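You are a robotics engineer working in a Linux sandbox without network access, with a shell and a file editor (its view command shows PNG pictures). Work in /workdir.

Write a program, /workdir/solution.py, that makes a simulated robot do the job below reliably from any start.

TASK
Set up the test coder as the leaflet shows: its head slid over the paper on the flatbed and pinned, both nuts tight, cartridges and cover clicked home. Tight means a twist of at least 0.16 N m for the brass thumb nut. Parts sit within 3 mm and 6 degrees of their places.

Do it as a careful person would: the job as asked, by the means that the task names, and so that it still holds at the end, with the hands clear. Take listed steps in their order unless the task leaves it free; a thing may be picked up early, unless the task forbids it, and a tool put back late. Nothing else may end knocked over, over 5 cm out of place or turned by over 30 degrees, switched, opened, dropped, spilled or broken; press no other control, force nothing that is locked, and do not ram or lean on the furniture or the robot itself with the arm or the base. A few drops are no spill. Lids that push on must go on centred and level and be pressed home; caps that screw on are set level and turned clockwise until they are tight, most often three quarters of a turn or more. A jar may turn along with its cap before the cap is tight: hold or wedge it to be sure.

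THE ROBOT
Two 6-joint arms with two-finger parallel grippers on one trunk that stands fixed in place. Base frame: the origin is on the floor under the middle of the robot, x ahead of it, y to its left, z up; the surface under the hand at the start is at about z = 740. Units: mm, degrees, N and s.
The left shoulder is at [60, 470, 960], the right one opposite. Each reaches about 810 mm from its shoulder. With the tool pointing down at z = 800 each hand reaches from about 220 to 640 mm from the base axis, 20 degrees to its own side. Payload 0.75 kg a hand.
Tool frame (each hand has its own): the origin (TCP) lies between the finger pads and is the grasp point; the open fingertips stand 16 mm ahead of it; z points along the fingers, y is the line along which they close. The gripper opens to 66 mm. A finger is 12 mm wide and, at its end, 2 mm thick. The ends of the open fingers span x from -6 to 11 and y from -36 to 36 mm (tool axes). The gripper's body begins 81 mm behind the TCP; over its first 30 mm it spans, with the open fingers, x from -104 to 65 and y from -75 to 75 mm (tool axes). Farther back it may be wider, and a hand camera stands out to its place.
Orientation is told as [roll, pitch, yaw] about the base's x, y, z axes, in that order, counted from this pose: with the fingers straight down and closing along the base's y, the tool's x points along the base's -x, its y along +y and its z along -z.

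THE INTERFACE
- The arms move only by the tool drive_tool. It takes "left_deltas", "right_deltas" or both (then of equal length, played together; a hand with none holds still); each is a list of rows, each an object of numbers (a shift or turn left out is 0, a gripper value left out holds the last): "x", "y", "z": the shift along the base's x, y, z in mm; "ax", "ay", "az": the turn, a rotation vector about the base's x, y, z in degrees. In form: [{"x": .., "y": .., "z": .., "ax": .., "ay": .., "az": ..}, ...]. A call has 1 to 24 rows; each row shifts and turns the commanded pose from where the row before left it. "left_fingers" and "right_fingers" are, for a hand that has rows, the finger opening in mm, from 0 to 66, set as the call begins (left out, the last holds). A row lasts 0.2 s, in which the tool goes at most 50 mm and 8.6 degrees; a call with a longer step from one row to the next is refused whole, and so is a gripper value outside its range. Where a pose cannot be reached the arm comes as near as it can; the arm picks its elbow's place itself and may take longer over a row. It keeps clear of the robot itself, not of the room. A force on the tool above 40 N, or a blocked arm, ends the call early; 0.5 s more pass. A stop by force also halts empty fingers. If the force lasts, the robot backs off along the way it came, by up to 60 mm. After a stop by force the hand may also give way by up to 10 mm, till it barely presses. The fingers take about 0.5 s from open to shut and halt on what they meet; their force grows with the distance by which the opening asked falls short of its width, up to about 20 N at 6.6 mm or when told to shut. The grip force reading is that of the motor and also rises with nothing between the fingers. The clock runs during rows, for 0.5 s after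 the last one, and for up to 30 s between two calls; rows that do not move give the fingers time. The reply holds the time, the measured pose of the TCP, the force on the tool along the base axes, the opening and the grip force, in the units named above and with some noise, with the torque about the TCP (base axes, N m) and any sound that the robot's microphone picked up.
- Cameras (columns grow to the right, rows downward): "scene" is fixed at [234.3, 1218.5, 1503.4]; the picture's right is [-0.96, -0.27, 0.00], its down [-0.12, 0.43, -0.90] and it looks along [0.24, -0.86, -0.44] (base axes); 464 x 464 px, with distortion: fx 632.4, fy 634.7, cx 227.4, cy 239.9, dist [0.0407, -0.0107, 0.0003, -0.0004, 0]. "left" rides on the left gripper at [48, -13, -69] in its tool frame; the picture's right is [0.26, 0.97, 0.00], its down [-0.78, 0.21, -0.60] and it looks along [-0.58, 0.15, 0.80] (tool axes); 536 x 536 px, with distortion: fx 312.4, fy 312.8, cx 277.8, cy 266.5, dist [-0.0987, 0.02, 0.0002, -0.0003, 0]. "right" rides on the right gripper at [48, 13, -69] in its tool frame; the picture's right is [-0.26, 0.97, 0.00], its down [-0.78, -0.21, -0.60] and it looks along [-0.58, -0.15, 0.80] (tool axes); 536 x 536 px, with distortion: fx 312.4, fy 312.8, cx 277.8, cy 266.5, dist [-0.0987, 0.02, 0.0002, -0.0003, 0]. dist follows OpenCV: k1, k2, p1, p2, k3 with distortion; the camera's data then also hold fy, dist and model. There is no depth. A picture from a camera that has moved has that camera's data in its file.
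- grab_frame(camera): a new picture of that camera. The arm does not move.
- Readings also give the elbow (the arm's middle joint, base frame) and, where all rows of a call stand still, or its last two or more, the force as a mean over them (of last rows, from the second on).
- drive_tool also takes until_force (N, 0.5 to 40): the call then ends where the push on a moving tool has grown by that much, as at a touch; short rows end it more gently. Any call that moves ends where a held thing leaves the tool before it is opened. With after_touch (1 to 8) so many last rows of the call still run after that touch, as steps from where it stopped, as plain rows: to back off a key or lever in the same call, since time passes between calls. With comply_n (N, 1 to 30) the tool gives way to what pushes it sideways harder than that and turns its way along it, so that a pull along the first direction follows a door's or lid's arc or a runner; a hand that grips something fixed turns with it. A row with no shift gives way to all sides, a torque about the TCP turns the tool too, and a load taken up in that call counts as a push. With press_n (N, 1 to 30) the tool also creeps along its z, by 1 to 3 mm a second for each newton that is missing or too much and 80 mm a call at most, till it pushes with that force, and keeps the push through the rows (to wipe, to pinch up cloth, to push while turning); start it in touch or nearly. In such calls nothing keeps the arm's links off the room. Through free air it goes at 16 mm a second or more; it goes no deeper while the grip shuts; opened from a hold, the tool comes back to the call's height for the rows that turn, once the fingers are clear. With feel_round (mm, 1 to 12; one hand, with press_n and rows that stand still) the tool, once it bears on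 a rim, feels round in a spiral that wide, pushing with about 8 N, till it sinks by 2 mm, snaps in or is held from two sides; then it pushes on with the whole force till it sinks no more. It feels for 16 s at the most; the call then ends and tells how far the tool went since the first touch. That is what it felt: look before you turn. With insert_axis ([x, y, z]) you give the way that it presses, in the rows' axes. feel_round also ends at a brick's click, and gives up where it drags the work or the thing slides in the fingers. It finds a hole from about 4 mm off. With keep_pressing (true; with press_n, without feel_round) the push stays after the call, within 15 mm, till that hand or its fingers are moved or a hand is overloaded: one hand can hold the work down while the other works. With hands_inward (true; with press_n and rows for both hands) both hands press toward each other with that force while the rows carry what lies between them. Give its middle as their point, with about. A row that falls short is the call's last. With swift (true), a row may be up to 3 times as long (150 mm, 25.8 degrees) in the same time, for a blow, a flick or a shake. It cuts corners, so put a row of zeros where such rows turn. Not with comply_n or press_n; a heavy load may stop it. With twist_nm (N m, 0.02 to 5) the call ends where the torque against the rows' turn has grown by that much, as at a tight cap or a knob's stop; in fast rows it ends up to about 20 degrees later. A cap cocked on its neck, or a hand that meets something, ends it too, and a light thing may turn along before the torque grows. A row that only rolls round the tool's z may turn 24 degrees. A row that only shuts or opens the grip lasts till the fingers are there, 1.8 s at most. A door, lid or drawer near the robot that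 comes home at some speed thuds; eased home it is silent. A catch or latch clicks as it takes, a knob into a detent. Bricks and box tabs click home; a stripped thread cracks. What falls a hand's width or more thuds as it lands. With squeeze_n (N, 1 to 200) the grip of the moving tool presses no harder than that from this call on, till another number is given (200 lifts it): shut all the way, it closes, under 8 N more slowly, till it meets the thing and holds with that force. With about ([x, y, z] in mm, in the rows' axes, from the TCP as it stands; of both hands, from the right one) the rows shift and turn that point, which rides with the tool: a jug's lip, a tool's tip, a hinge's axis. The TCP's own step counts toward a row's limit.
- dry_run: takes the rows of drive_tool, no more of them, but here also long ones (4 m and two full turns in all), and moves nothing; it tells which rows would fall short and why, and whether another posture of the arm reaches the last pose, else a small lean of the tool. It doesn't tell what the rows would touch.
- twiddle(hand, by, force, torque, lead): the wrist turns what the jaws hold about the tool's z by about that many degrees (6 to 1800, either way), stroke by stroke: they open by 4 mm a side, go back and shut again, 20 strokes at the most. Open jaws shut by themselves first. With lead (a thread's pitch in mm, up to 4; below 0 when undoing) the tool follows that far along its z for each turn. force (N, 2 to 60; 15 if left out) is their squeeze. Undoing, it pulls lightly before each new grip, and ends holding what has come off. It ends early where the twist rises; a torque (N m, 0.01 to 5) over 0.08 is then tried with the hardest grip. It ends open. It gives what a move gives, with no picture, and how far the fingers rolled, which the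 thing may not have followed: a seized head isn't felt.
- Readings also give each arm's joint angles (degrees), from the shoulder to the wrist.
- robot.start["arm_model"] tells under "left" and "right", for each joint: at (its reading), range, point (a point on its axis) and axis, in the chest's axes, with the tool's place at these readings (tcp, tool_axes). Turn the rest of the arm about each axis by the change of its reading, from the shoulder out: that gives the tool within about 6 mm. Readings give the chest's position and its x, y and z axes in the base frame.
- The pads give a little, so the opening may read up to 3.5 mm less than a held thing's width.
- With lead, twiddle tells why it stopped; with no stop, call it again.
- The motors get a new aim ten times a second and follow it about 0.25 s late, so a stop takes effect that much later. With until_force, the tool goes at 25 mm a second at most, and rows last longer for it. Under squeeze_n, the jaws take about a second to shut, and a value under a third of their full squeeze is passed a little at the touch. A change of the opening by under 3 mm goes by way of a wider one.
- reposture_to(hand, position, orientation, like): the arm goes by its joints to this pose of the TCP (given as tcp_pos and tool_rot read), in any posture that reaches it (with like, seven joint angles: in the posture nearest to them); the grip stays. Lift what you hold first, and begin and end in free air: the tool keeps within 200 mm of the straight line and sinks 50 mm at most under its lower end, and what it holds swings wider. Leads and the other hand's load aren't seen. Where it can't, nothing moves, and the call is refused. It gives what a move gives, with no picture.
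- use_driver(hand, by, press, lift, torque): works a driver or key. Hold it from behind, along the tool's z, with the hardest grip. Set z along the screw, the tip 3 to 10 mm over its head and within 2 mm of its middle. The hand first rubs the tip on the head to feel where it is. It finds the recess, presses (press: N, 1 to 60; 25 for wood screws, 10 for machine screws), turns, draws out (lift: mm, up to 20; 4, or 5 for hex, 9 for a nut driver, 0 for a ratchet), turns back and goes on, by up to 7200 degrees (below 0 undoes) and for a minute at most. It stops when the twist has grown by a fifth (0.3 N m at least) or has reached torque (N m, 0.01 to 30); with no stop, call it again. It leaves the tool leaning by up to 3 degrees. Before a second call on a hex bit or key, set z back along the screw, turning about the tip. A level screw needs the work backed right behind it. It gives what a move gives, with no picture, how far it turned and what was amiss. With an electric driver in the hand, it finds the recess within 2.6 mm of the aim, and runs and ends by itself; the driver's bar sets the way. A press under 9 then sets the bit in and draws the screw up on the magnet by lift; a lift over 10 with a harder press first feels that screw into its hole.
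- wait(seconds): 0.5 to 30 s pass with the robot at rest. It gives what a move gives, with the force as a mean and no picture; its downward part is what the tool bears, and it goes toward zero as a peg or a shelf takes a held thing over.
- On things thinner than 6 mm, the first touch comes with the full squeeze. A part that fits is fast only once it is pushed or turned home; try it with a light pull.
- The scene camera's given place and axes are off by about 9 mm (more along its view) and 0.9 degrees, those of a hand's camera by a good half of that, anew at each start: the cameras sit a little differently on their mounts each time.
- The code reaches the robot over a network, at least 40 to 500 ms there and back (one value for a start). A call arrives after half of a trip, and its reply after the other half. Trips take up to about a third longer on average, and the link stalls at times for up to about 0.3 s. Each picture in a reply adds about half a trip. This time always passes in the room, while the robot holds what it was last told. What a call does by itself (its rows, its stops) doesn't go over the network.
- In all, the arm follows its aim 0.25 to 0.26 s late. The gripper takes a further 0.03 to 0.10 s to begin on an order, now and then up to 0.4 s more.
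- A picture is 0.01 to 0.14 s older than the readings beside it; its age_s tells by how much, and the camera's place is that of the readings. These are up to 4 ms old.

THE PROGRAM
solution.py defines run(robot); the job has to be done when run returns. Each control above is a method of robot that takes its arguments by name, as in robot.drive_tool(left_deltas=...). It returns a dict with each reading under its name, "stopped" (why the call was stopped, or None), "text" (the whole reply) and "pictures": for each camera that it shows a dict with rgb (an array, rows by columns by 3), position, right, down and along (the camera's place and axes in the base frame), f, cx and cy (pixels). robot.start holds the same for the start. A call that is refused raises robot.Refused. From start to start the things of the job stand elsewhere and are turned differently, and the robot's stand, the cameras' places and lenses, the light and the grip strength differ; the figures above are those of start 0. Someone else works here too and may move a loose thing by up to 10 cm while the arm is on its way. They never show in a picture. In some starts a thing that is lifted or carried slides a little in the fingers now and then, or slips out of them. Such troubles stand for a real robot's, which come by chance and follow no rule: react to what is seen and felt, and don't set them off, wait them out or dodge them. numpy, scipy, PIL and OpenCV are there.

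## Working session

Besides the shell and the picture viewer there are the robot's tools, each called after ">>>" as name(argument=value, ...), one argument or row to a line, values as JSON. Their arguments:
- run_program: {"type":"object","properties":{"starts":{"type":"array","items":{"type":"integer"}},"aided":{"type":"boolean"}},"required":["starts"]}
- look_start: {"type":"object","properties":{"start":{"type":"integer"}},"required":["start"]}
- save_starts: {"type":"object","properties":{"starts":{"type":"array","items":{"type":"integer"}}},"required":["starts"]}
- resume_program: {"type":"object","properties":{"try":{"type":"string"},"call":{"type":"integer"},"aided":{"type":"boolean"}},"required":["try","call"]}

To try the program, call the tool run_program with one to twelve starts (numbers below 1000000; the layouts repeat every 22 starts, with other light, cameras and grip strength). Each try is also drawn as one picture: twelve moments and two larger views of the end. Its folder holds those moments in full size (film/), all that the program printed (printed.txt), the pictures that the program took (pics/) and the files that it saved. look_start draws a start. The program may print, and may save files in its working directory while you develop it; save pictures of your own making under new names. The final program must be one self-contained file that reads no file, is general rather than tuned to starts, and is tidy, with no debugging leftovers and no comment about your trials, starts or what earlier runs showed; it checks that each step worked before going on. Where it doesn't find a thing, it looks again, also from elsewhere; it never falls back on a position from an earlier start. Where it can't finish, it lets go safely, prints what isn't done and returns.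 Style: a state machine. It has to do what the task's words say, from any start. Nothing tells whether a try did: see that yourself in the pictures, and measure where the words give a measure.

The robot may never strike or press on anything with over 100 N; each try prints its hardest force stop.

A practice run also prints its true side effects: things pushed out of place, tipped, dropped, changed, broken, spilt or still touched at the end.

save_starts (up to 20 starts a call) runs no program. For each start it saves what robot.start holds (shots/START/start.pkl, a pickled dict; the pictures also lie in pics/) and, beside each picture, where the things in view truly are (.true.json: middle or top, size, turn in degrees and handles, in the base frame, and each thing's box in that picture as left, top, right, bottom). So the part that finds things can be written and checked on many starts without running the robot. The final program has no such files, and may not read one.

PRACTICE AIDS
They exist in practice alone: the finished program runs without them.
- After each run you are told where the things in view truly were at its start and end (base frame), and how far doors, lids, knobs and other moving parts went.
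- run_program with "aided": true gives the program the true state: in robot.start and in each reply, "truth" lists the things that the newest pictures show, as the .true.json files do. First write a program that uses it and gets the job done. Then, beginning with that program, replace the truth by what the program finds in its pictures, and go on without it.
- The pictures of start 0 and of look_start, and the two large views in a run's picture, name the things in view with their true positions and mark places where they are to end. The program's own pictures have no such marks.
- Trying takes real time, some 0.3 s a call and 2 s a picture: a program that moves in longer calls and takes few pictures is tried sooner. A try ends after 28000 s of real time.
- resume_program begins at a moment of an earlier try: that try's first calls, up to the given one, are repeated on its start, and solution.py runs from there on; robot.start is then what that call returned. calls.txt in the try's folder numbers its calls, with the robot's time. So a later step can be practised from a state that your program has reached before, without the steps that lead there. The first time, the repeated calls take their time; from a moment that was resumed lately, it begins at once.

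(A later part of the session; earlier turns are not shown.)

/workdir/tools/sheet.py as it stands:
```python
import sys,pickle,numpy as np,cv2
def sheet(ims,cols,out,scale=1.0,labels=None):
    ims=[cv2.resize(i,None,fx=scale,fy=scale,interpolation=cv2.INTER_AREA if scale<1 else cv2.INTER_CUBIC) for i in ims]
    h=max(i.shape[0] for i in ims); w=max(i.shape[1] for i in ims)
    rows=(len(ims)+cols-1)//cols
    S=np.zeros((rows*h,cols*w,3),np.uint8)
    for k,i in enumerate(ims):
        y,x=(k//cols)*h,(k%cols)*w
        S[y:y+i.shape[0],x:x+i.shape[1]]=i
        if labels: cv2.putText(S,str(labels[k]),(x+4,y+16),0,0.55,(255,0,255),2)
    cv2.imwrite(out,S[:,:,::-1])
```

View /workdir/view/all_left.png

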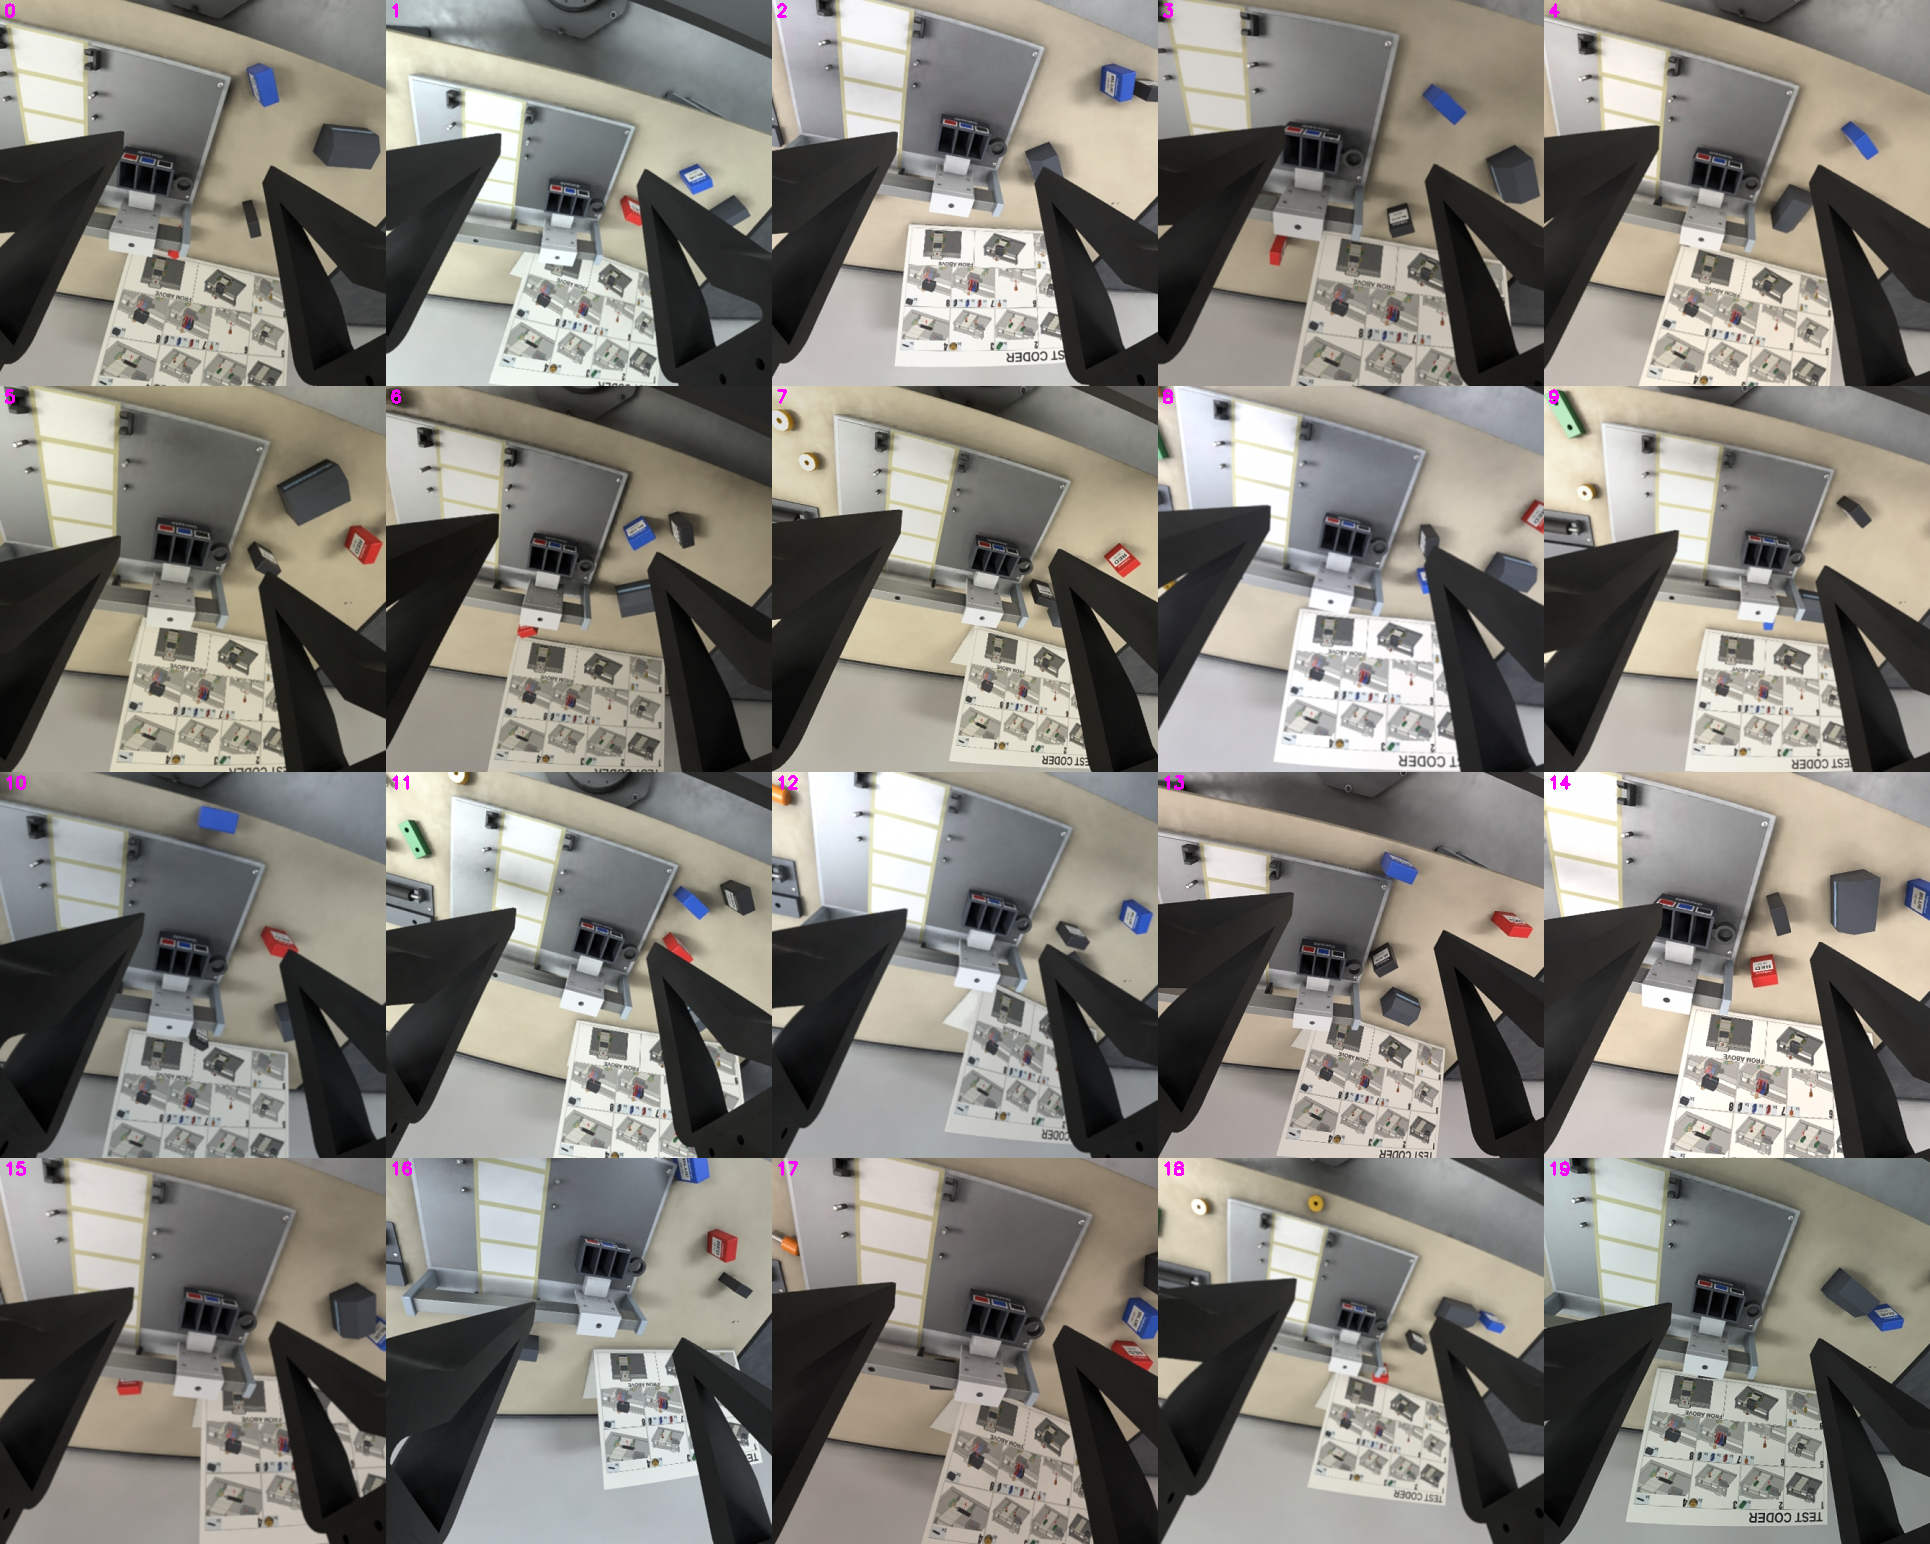

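View /workdir/view/all_scene.png

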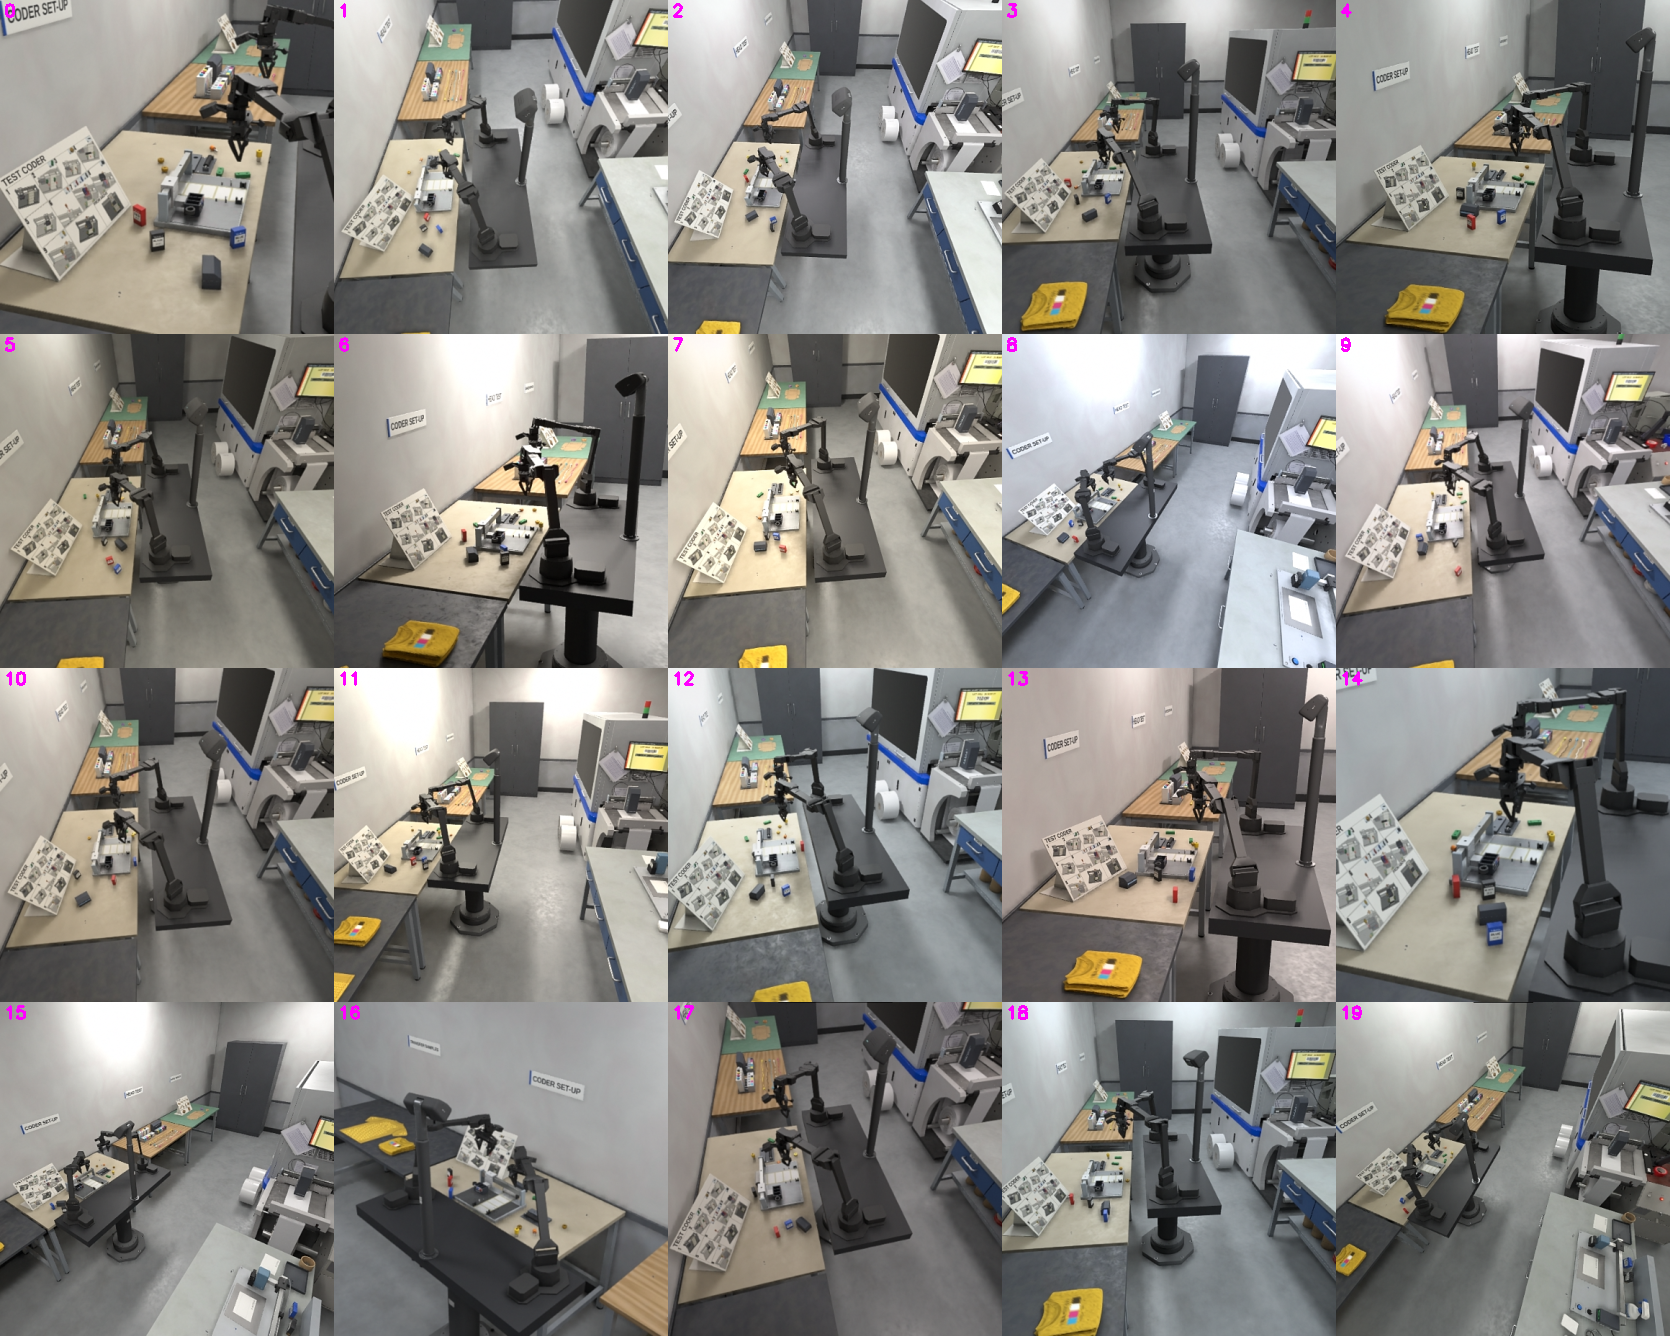

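View /workdir/view/all_right.png

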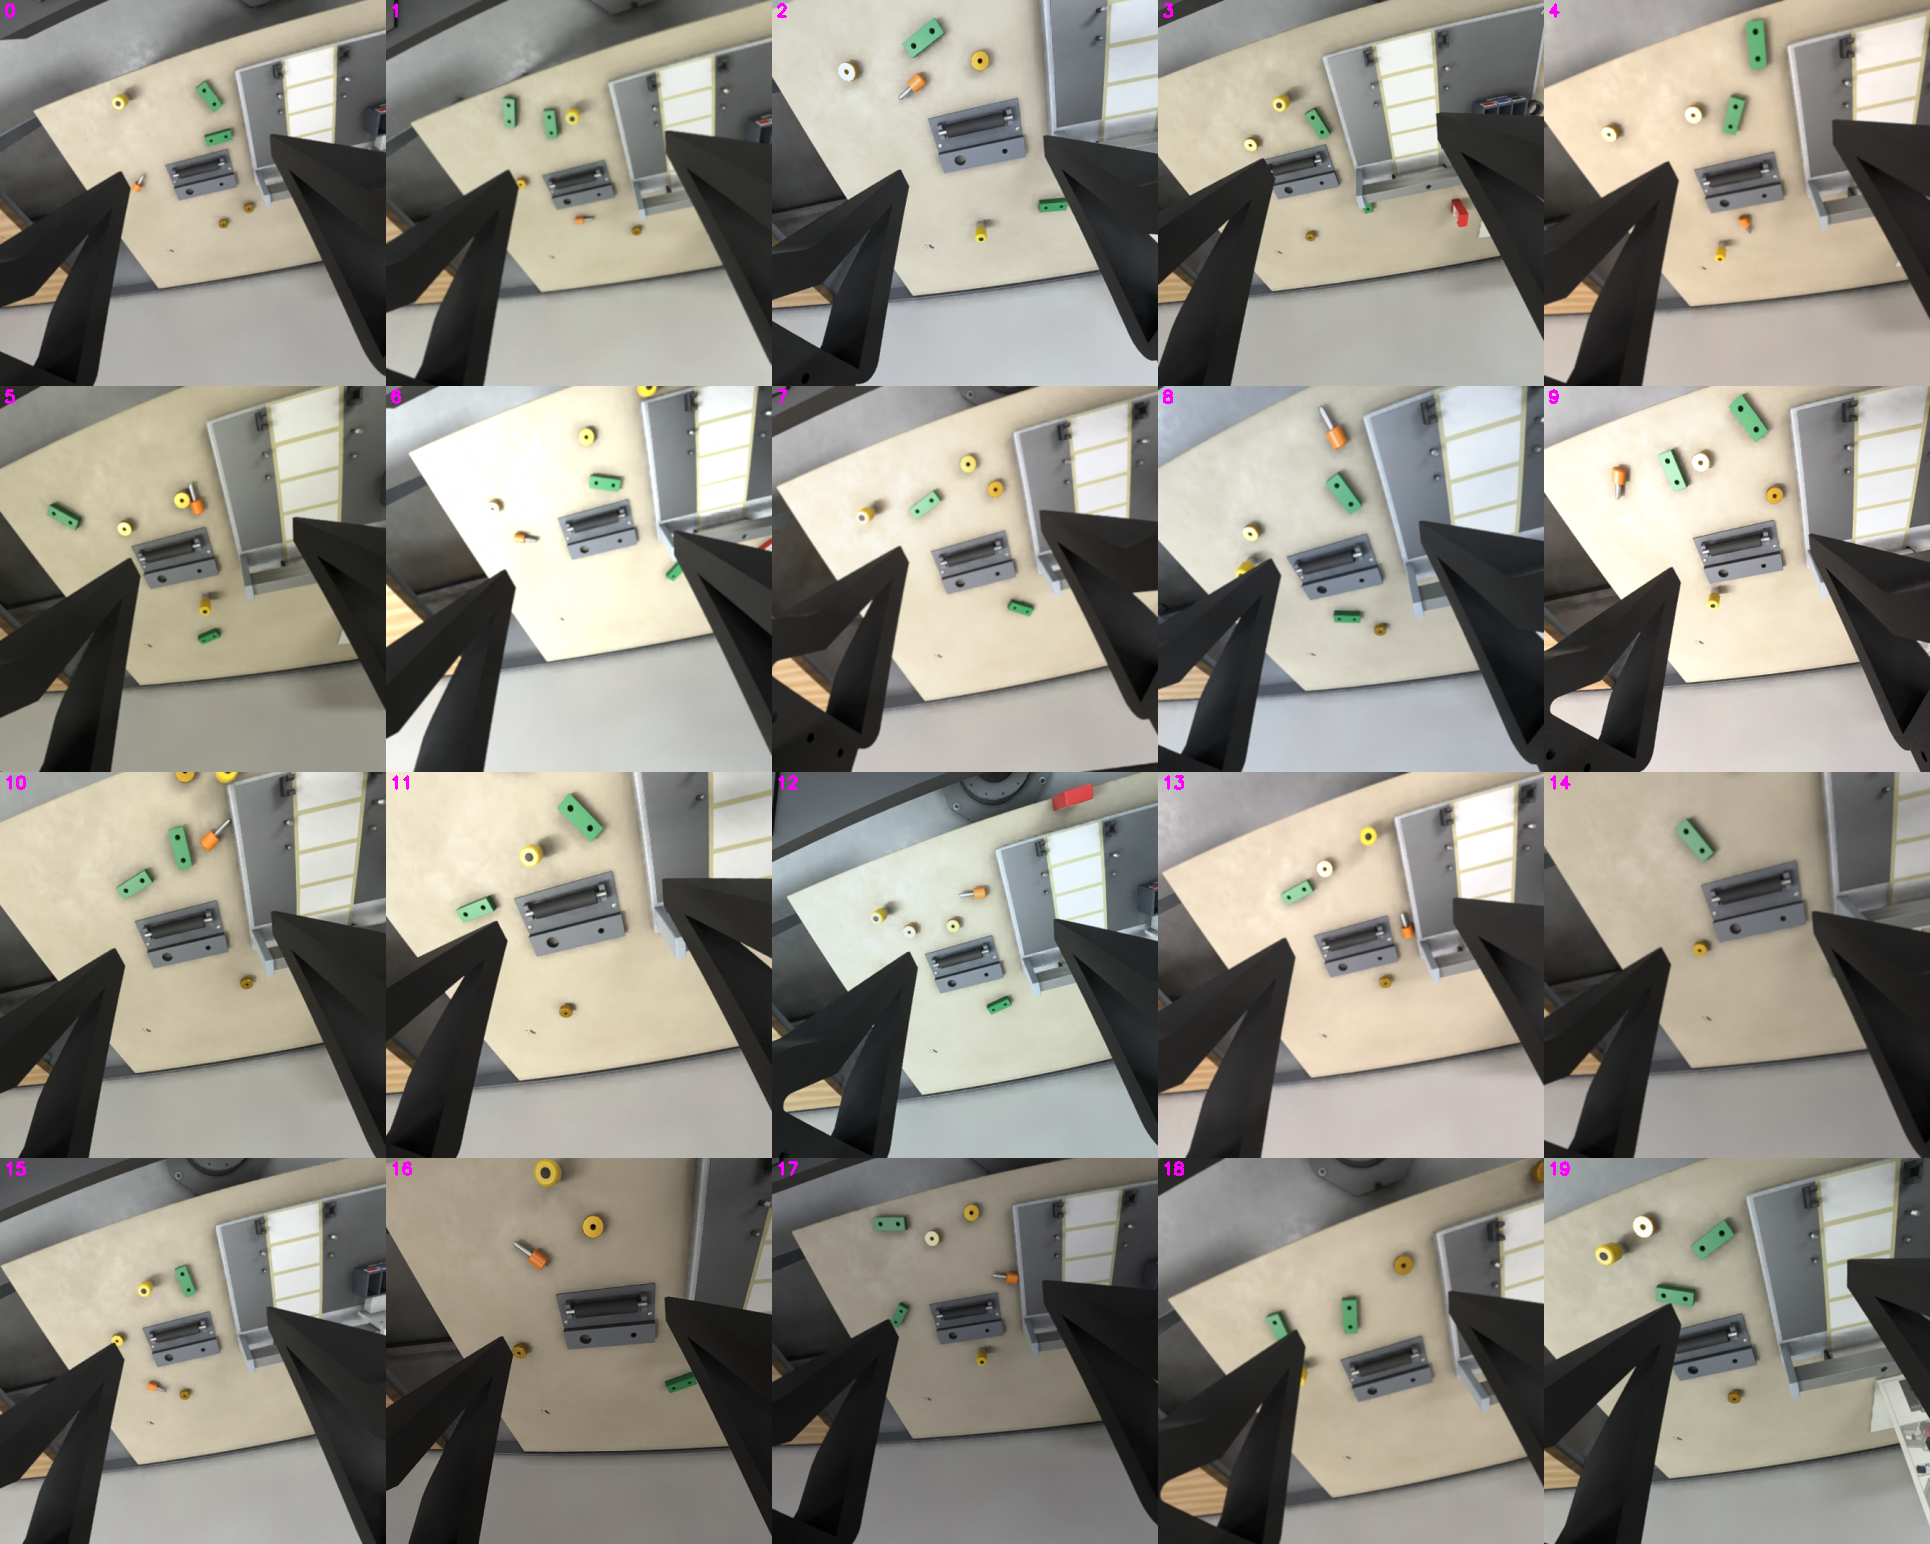

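>>> save_starts(
  starts=[20,21,22,23],
)

```text
shots/20: start.pkl, pics/000_scene.true.json, pics/000_right.true.json, pics/000_left.true.json
shots/21: start.pkl, pics/000_scene.true.json, pics/000_right.true.json, pics/000_left.true.json
shots/22: start.pkl, pics/000_scene.true.json, pics/000_right.true.json, pics/000_left.true.json
shots/23: start.pkl, pics/000_scene.true.json, pics/000_right.true.json, pics/000_left.true.json
```

```bash
cd /workdir; cat > tools/layouts.py <<'E'
import json,glob,numpy as np
def things(s):
    T=[]
    for c in ['scene','left','right']:
        for t in json.load(open(f'/workdir/shots/{s}/pics/000_{c}.true.json'))['things']:
            if not any(u['name']==t['name'] and u['centre']==t['centre'] for u in T): T.append(t)
    return T
if __name__=='__main__':
  for s in range(24):
    T=things(s)
    print(s,end=': ')
    for t in sorted(T,key=lambda t:t['name']):
        n={'paper guide':'G','hold-down roller':'R','lock pin':'P','photo eye':'E','brass thumb nut':'N','print cartridge':'C','head cover':'V','coder head':'H'}.get(t['name'],t['name'])
        c=t['centre']
        print(f"{n}({c[0]:.0f},{c[1]:.0f}",end='')
        if n=='H': print(f",{t['axis'][:2]})",end=' ')
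        elif n in 'NE': print(')',end=' ')
        else: print(f",{t['yaw']:.0f}°"+(f",t{t['tilt']}" if n in 'RP' or t['tilt'] else '')+")",end=' ')
    print()
E
python3 tools/layouts.py
```

```text
0: N(702,-384) N(665,-308) H(524,-3,[0.0, -1.0]) V(376,285,101°) R(512,-400,-90°,t15) P(513,-550,41°,t90) G(455,-339,-179°) G(368,-336,-68°) E(323,-495) C(548,191,-59°) C(330,117,127°) C(640,74,-120°) 
1: N(721,-194) N(490,-427) H(524,97,[0.0, -1.0]) V(473,468,-32°) R(512,-300,-90°,t15) P(643,-318,-8°,t90) G(333,-373,64°) G(378,-305,75°) E(368,-254) C(509,314,129°) C(398,329,41°) C(498,235,-18°) 
2: N(339,-416) N(374,-223) H(474,147,[0.0, -1.0]) V(471,315,-141°) R(462,-250,-90°,t15) P(386,-333,-156°,t90) G(663,-130,-7°) G(328,-293,-160°) E(685,-287) C(289,411,-166°) C(295,352,-61°) C(621,-31,38°) 
3: N(396,-518) N(679,-498) H(474,-53,[0.0, -1.0]) V(432,259,-137°) R(462,-450,-90°,t15) P(600,-93,141°,t90) G(602,-327,93°) G(392,-374,104°) E(333,-417) C(550,103,32°) C(348,102,-26°) C(672,-112,87°) 
4: N(382,-532) N(391,-383) H(524,47,[0.0, -1.0]) V(542,201,-9°) R(512,-350,-90°,t15) P(642,-364,-85°,t90) G(325,-268,82°) G(409,-325,59°) E(695,-438) C(641,19,82°) C(378,245,151°) C(498,328,-130°) 
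5: N(398,-313) N(379,-197) H(474,147,[0.0, -1.0]) V(328,312,134°) R(462,-250,-90°,t15) P(383,-177,-89°,t90) G(721,-245,19°) G(346,-416,130°) E(597,-219) C(447,284,-19°) C(325,504,-36°) C(383,441,109°) 
6: N(377,-539) N(311,-326) H(474,47,[0.0, -1.0]) V(508,232,119°) R(462,-350,-90°,t15) P(461,-505,-26°,t90) G(395,-314,157°) G(637,-191,45°) E(268,-222) C(342,245,126°) C(366,176,50°) C(630,25,36°) 
7: N(359,-226) N(309,-258) H(474,97,[0.0, -1.0]) V(539,311,1°) R(462,-300,-90°,t15) P(598,33,-124°,t90) G(351,-349,-162°) G(626,-230,-37°) E(331,-447) C(504,229,174°) C(437,243,76°) C(385,346,-110°) 
8: N(374,-351) N(668,-217) H(474,147,[0.0, -1.0]) V(431,479,91°) R(462,-250,-90°,t15) P(283,-170,99°,t90) G(609,-273,163°) G(366,-184,-73°) E(426,-391) C(414,286,-71°) C(487,323,26°) C(317,456,86°) 
9: N(394,-68) N(321,-164) H(474,247,[0.0, -1.0]) V(563,396,87°) R(462,-150,-90°,t15) P(316,-303,-124°,t90) G(284,-84,117°) G(322,-210,93°) E(568,-223) C(339,384,150°) C(597,297,96°) C(314,609,-37°) 
10: N(678,-201) N(307,-228) H(524,97,[0.0, -1.0]) V(617,363,32°) R(512,-300,-90°,t15) P(389,-205,31°,t90) G(395,-260,88°) G(427,-346,14°) E(321,-180) C(692,175,150°) C(299,97,4°) C(437,243,-3°) 
11: N(255,-124) N(678,-320) H(474,147,[0.0, -1.0]) V(545,406,159°) R(462,-250,-90°,t15) P(282,-260,-37°,t90) G(436,-385,-177°) G(365,-199,122°) E(387,-268) C(297,336,137°) C(329,268,-21°) C(412,287,156°) 
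12: N(393,-243) N(379,-330) H(474,147,[0.0, -1.0]) V(529,381,-122°) R(462,-250,-90°,t15) P(346,-189,170°,t90) G(615,-204,-166°) G(470,-415,-65°) E(328,-365) C(443,314,179°) C(375,411,115°) C(244,1,0°) 
13: N(375,-405) N(636,-363) H(524,-3,[0.0, -1.0]) V(599,190,70°) R(512,-400,-90°,t15) P(514,-296,96°,t90) G(399,-467,9°) G(548,-594,-80°) E(347,-323) C(474,107,-131°) C(312,77,174°) C(352,309,7°) 
14: N(544,-463) N(295,-321) H(474,47,[0.0, -1.0]) V(356,269,-153°) R(462,-350,-90°,t15) P(599,-88,64°,t90) G(647,-210,4°) G(377,-408,-66°) E(275,-236) C(398,169,123°) C(319,367,-61°) C(499,179,26°) 
15: N(447,-384) N(641,-289) H(474,147,[0.0, -1.0]) V(399,390,-142°) R(462,-250,-90°,t15) P(602,-350,-40°,t90) G(365,-205,95°) E(352,-277) C(285,437,-40°) C(421,469,83°) C(605,42,-165°) 
16: N(350,-54) N(536,-215) H(474,347,[0.0, -1.0]) V(654,223,-95°) R(462,-50,-90°,t15) P(372,-144,133°,t90) G(648,81,24°) E(288,-92) C(437,644,-12°) C(281,442,130°) C(373,561,-60°) 
17: N(310,-276) N(283,-198) H(474,147,[0.0, -1.0]) V(306,385,125°) R(462,-250,-90°,t15) P(407,-156,-19°,t90) G(270,-344,-13°) G(449,-397,-134°) E(580,-233) C(576,96,-170°) C(388,372,107°) C(456,405,10°) 
18: N(304,119) N(363,-80) H(524,247,[0.0, -1.0]) V(423,469,-88°) R(512,-150,-90°,t15) G(396,-293,86°) G(412,-177,-107°) E(477,-293) C(518,409,167°) C(413,556,-179°) C(638,360,-170°) 
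19: N(282,-263) N(611,-238) H(474,147,[0.0, -1.0]) V(378,366,-106°) R(462,-250,-90°,t15) G(323,-184,-160°) G(381,-263,-25°) E(297,-312) C(592,160,-171°) C(395,454,26°) C(287,531,-112°) 
20: N(581,-209) N(322,-189) H(474,147,[0.0, -1.0]) V(388,449,128°) R(462,-250,-90°,t15) leaflet(686,298,-91°) P(582,-129,-13°,t90) G(479,-145,-84°) G(342,-317,-85°) E(369,-188) C(353,325,33°) C(473,293,-66°) C(416,253,-19°) 
21: N(383,-400) N(393,-286) H(474,47,[0.0, -1.0]) V(486,223,64°) R(462,-350,-90°,t15) P(460,-536,-168°,t90) G(305,-290,173°) G(676,-227,115°) E(312,-360) C(337,189,126°) C(287,257,-104°) C(451,321,-31°) 
22: N(702,-385) N(664,-308) H(524,-3,[0.0, -1.0]) V(376,285,101°) R(512,-400,-90°,t15) P(513,-550,41°,t90) G(454,-339,-179°) G(368,-336,-68°) E(323,-495) C(548,191,-59°) C(330,117,127°) C(640,74,-120°) 
23: N(721,-194) N(490,-427) H(524,97,[0.0, -1.0]) V(473,468,-32°) R(512,-300,-90°,t15) P(643,-318,-8°,t90) G(333,-373,64°) G(378,-305,75°) E(368,-254) C(509,314,129°) C(398,329,41°) C(498,235,-18°) 
```

```bash
cd /workdir; grep -o '{"name": "leaflet[^}]*}' shots/20/pics/*.true.json; mkdir -p dev; cat > dev/base0.py <<'E'
import numpy as np, cv2, time, os, pickle
from scipy.spatial.transform import Rotation as Rot
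R0=np.diag([-1.,1,-1])
def rmat(rpy): return Rot.from_euler('xyz',rpy,degrees=True).as_matrix()@R0
class Dev:
    def __init__(s,robot):
        s.r=robot; s.last=robot.start; s.log=[]
    def pose(s,h): return np.array(s.last[h+'_tcp_pos']),rmat(s.last[h+'_tool_rot'])
    def drive(s,h,rows,**k):
        s.last=s.r.drive_tool(**{h+'_deltas':rows},**k); return s.last
    def go(s,h,p,rpy,step=40,astep=7,**k):
        p0,Ra=s.pose(h); d=np.array(p,float)-p0
        rv=Rot.from_matrix(rmat(rpy)@Ra.T).as_rotvec(degrees=True)
        n=int(max(1,np.ceil(np.linalg.norm(d)/step),np.ceil(np.linalg.norm(rv)/astep)))
        row=dict(zip(['x','y','z','ax','ay','az'],[float(v)/n for v in [*d,*rv]]))
        while n>0:
            m=min(n,24); s.drive(h,[row]*m,**k); n-=m
        print('go',h,p,rpy,'->',s.last[h+'_tcp_pos'],s.last[h+'_tool_rot'],s.last[h+'_contact_force'],s.last['stopped'],s.last['time_s'],list(s.last.get('pictures',{})))
    def snap(s,c):
        r=s.r.grab_frame(camera=c); return r
E
cat dev/base0.py > solution.py; cat >> solution.py <<'E'
def run(robot):
    d=Dev(robot)
    print(os.getcwd(), os.listdir('.'))
    print([m for m in dir(robot) if not m.startswith('_')])
    d.go('left',[480,298,1000],[0,-15,0]); print(d.last['text'])
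    r=d.snap('left'); print(r.keys(), r['text'])
    for p in [[600,370,960],[600,290,960],[600,210,960],[570,210,900],[570,290,900],[570,370,900]]:
        d.go('left',p,[0,-15,0]); d.snap('left')
E
```

```text
shots/20/pics/000_left.true.json:{"name": "leaflet", "centre": [686.0, 298.0, 873.0], "size": [420.0, 193.0, 265.0], "yaw": -91.0, "tilt": 0, "foot_top_z": [740.0, 1005.0], "box": [79, 286, 469, 550]}
shots/20/pics/000_right.true.json:{"name": "leaflet", "centre": [686.0, 298.0, 873.0], "size": [420.0, 193.0, 265.0], "yaw": -91.0, "tilt": 0, "foot_top_z": [740.0, 1005.0], "box": [524, 310, 567, 356]}
shots/20/pics/000_scene.true.json:{"name": "leaflet", "centre": [686.0, 298.0, 873.0], "size": [420.0, 193.0, 265.0], "yaw": -91.0, "tilt": 0, "foot_top_z": [740.0, 1005.0], "box": [18, 237, 100, 325]}
```

>>> run_program(
  starts=[20],
)

```text
start 20: the program ran to its end; ended at 15 s after 14 calls; force stops 0; side effects: none; picture: runs/004_start20/film.png
truly, at the start (base frame, mm): paper guide middle [479.0, -145.0, 748.0], turned -84.0 degrees; paper guide middle [342.0, -317.0, 748.0], turned -85.0 degrees; hold-down roller middle [462.0, -250.0, 760.0], turned -90.0 degrees; lock pin middle [582.0, -129.0, 750.0], turned -13.0 degrees; photo eye middle [369.0, -188.0, 764.0], turned -49.0 degrees; brass thumb nut middle [581.0, -209.0, 748.0], turned 178.0 degrees; brass thumb nut middle [322.0, -189.0, 748.0], turned 174.0 degrees; print cartridge middle [353.0, 325.0, 770.0], turned 33.0 degrees; print cartridge middle [473.0, 293.0, 770.0], turned -66.0 degrees; print cartridge middle [416.0, 253.0, 770.0], turned -19.0 degrees; head cover middle [388.0, 449.0, 765.0], turned 128.0 degrees; coder head middle [474.0, 147.0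, 807.0], slid to 0.0 (shut 0.0, open 215.0); leaflet middle [686.0, 298.0, 873.0], turned -91.0 degrees
truly, at the end (base frame, mm): paper guide middle [479.0, -145.0, 748.0], turned -84.0 degrees; paper guide middle [342.0, -317.0, 748.0], turned -85.0 degrees; hold-down roller middle [462.0, -250.0, 760.0], turned -90.0 degrees; lock pin middle [582.0, -129.0, 750.0], turned -13.0 degrees; photo eye middle [369.0, -188.0, 764.0], turned -49.0 degrees; brass thumb nut middle [581.0, -209.0, 748.0], turned 178.0 degrees; brass thumb nut middle [322.0, -189.0, 748.0], turned 174.0 degrees; print cartridge middle [353.0, 325.0, 770.0], turned 33.0 degrees; print cartridge middle [473.0, 293.0, 770.0], turned -66.0 degrees; head cover middle [388.0, 449.0, 765.0], turned 128.0 degrees; leaflet middle [686.0, 298.0, 873.0], turned -91.0 degrees; coder head middle [474.0, 147.0, 807.0], slid to 0.0 (shut 0.0, open 215.0)
truly, parts that move: coder head slides from 0 (shut) to 215 (open) mm: 0 at the start, 0 to 0 on the way, 0 at the end
/workdir/runs/004_start20 ['.link', 'solution.py', 'printed.txt', 'pics']
['Refused', 'start']
go left [480, 298, 1000] [0, -15, 0] -> [481.5, 298.1, 995.1] [0.0, -14.3, 0.0] [6.9, -3.7, 1.5] None 1.6 []
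time_s: 1.6
left_tcp_pos: [481.5, 298.1, 995.1]
left_tool_rot: [0.0, -14.3, 0.0]
left_contact_force: [6.9, -3.7, 1.5]
left_moment: [-0.02, 0.12, 0.03]
left_gripper_width: 65.9
left_grip_force: 0.0
left_joint angles: [24.8, 10.9, 0.0, 89.6, -6.4, 66.6, 26.6]
left_elbow: [164.6, 420.0, 1243.1]
right_tcp_pos: [327.6, -131.6, 1002.5]
right_tool_rot: [-0.5, 0.4, 0.3]
right_contact_force: [0.4, 1.1, 0.6]
right_moment: [-0.08, 0.12, -0.02]
right_gripper_width: 66.0
right_grip_force: 0.1
right_joint angles: [51.7, 15.0, 0.0, 81.1, 0.0, 84.5, 51.3]
right_elbow: [146.5, -365.3, 1232.6]
left joints allow a turn about the tool's z of: [200.0, -140.0]
chest position: [-0.0, -0.1, 959.9]
chest axes: [[1.0, 0.0, 0.0], [0.0, 1.0, 0.0], [0.0, 0.0, 1.0]]
dict_keys(['stopped', 'text', 'taken', 'pictures']) taken
go left [600, 370, 960] [0, -15, 0] -> [595.5, 371.2, 962.8] [-0.3, -15.4, 0.2] [-7.9, 2.9, -1.8] None 4.0 []
go left [600, 290, 960] [0, -15, 0] -> [600.0, 287.4, 959.6] [-0.1, -15.2, -0.6] [-10.9, 3.0, -1.8] None 6.3 []
go left [600, 210, 960] [0, -15, 0] -> [600.1, 208.1, 958.0] [0.2, -14.7, -0.4] [-11.0, 5.8, -3.2] None 8.3 []
go left [570, 210, 900] [0, -15, 0] -> [571.6, 214.3, 888.3] [0.7, -13.9, 0.4] [11.1, -6.0, -0.6] None 10.3 []
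go left [570, 290, 900] [0, -15, 0] -> [571.0, 291.5, 903.2] [-0.1, -15.0, 0.5] [10.1, -3.9, 0.4] None 12.3 []
go left [570, 370, 900] [0, -15, 0] -> [568.7, 369.9, 902.2] [-0.4, -15.3, 0.3] [11.0, -1.8, -1.2] None 14.4 []
```

```bash
cd /workdir; ls runs/004_start20 runs/004_start20/pics; cat runs/004_start20/calls.txt | cut -c1-250; python3 -c "
import sys,glob; sys.path.insert(0,'tools')
from sheet import *
F=sorted(glob.glob('runs/004_start20/pics/*left.png'))[1:]
ims=[cv2.imread(f)[::-1,::-1,::-1] for f in F]
sheet(ims,4,'view/a.png',0.9,[f[-12:] for f in F])
"
```

```text
runs/004_start20:
calls.txt
film
film.png
pics
printed.txt
solution.py

runs/004_start20/pics:
000_left.json
000_left.png
000_right.json
000_right.png
000_scene.json
000_scene.png
002_left.json
002_left.png
004_left.json
004_left.png
007_left.json
007_left.png
009_left.json
009_left.png
011_left.json
011_left.png
014_left.json
014_left.png
016_left.json
016_left.png
1 1.6 s drive_tool
2 2.0 s grab_frame
3 4.0 s drive_tool
4 4.5 s grab_frame
5 6.3 s drive_tool
6 6.8 s grab_frame
7 8.3 s drive_tool
8 8.8 s grab_frame
9 10.3 s drive_tool
10 10.8 s grab_frame
11 12.3 s drive_tool
12 12.8 s grab_frame
13 14.4 s drive_tool
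14 14.8 s grab_frame
```

View /workdir/view/a.png

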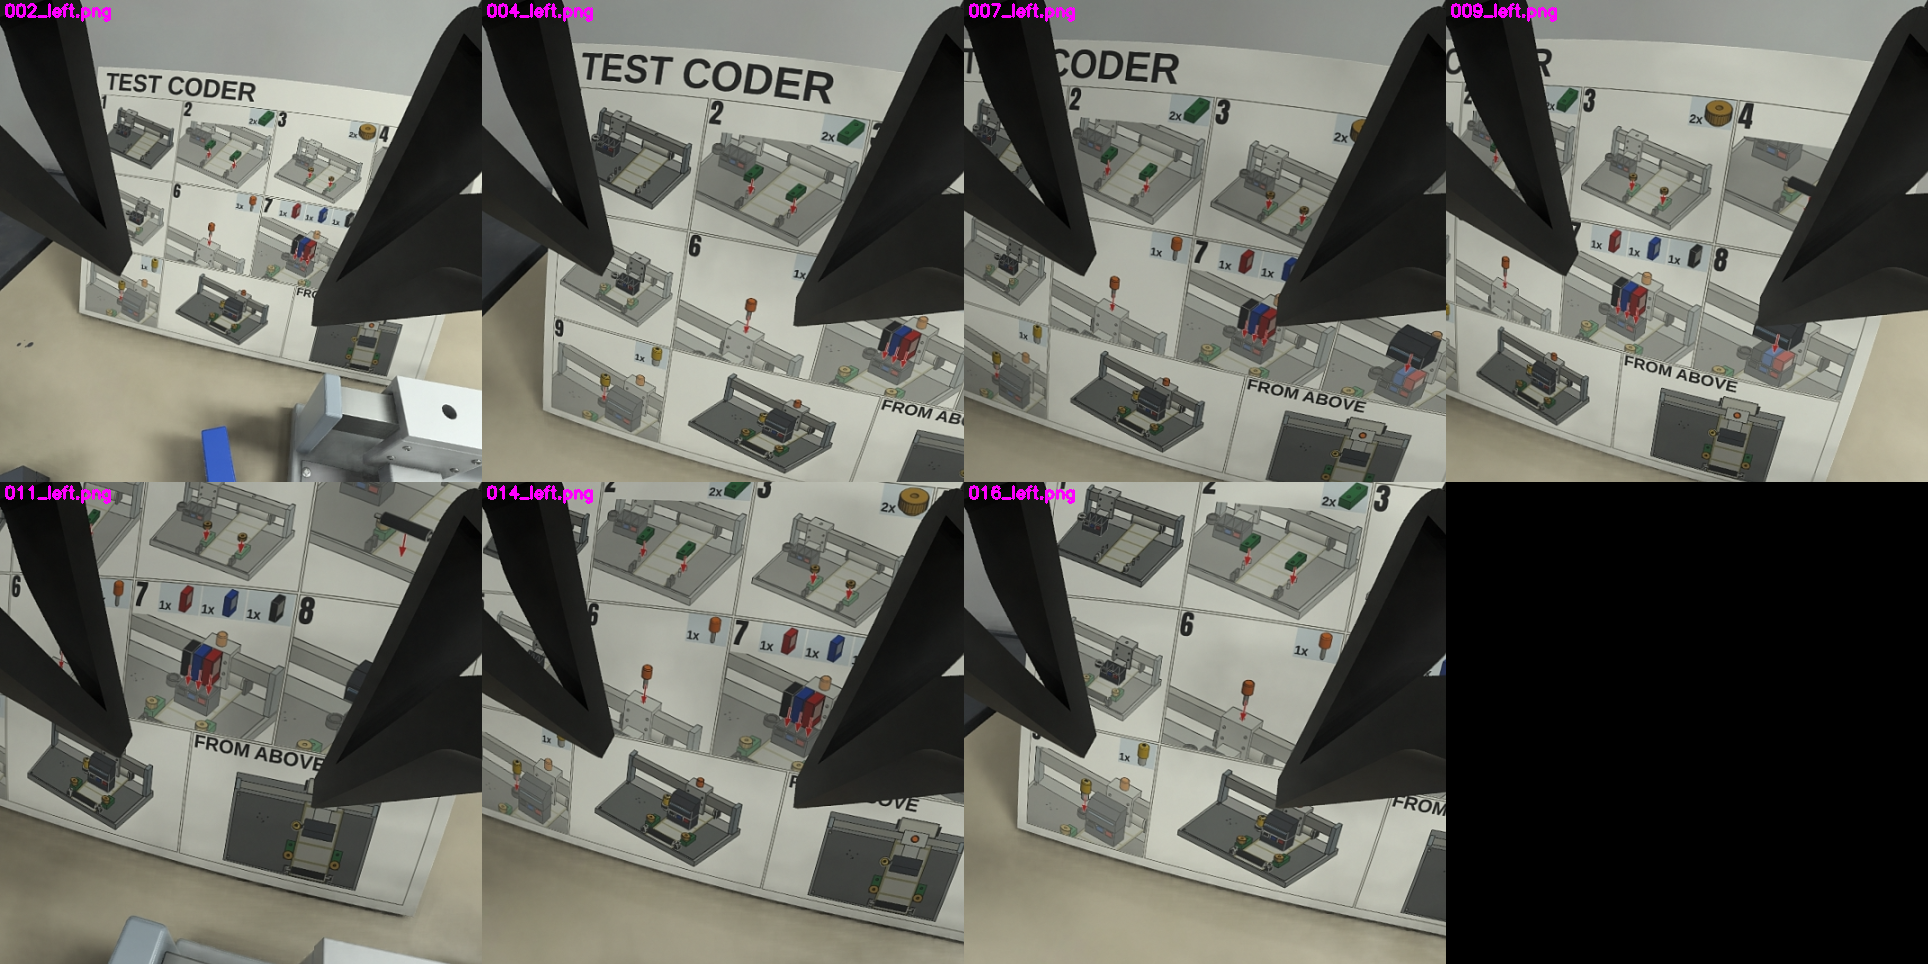

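View /workdir/runs/004_start20/film.png

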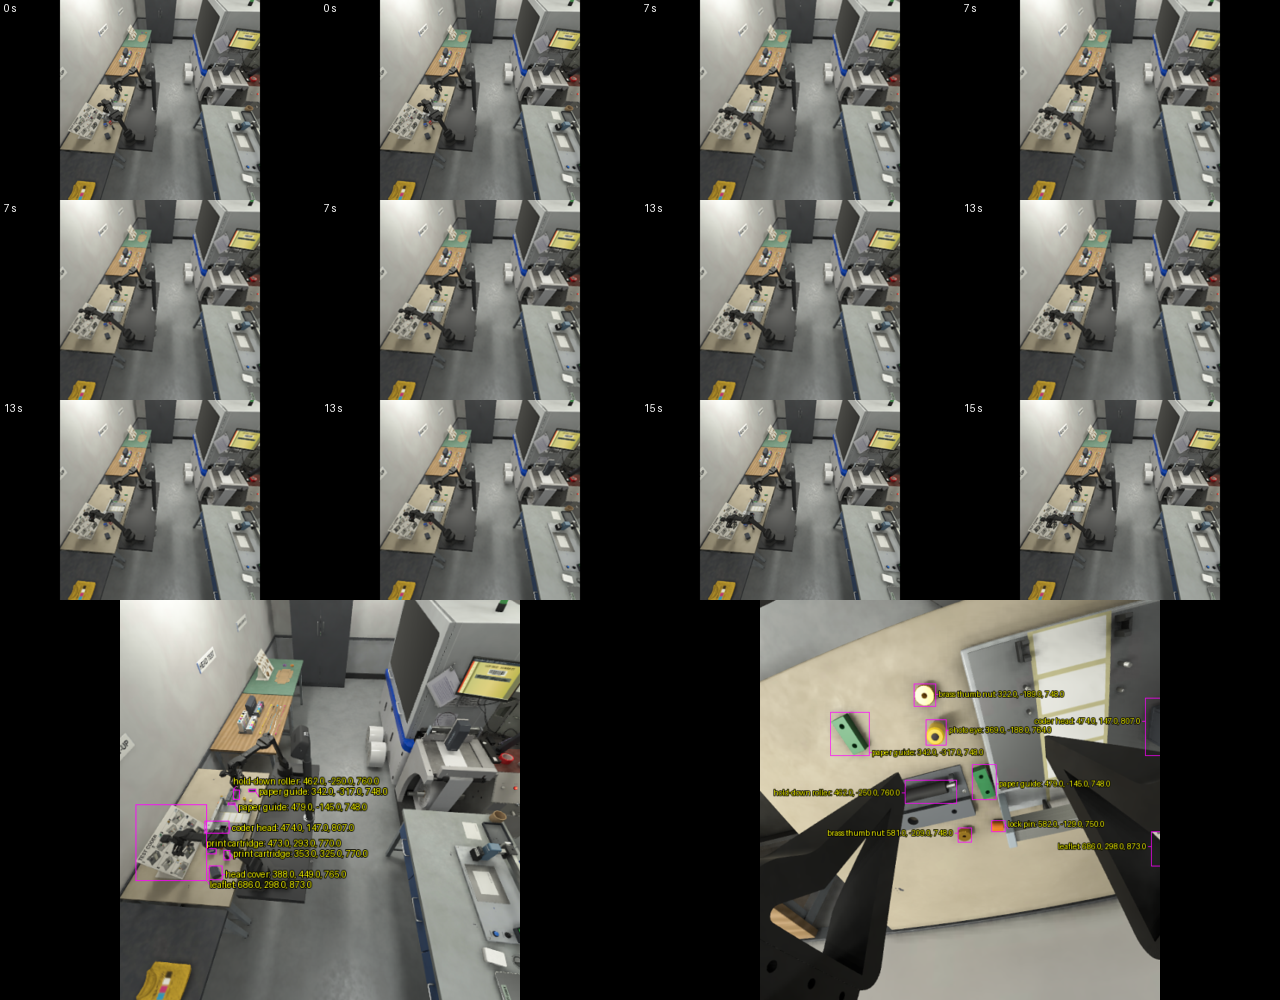

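```bash
cd /workdir; cat dev/base0.py > solution.py; cat >> solution.py <<'E'
def run(robot):
    d=Dev(robot)
    d.go('left',[480,298,1000],[0,-15,0])
    for p in [[680,330,945],[680,240,945],[680,150,945],[625,150,870],[625,240,870],[625,420,870],[590,420,835]]:
        d.go('left',p,[0,-15,0]); d.snap('left')
E
```

```text
(no output)
```

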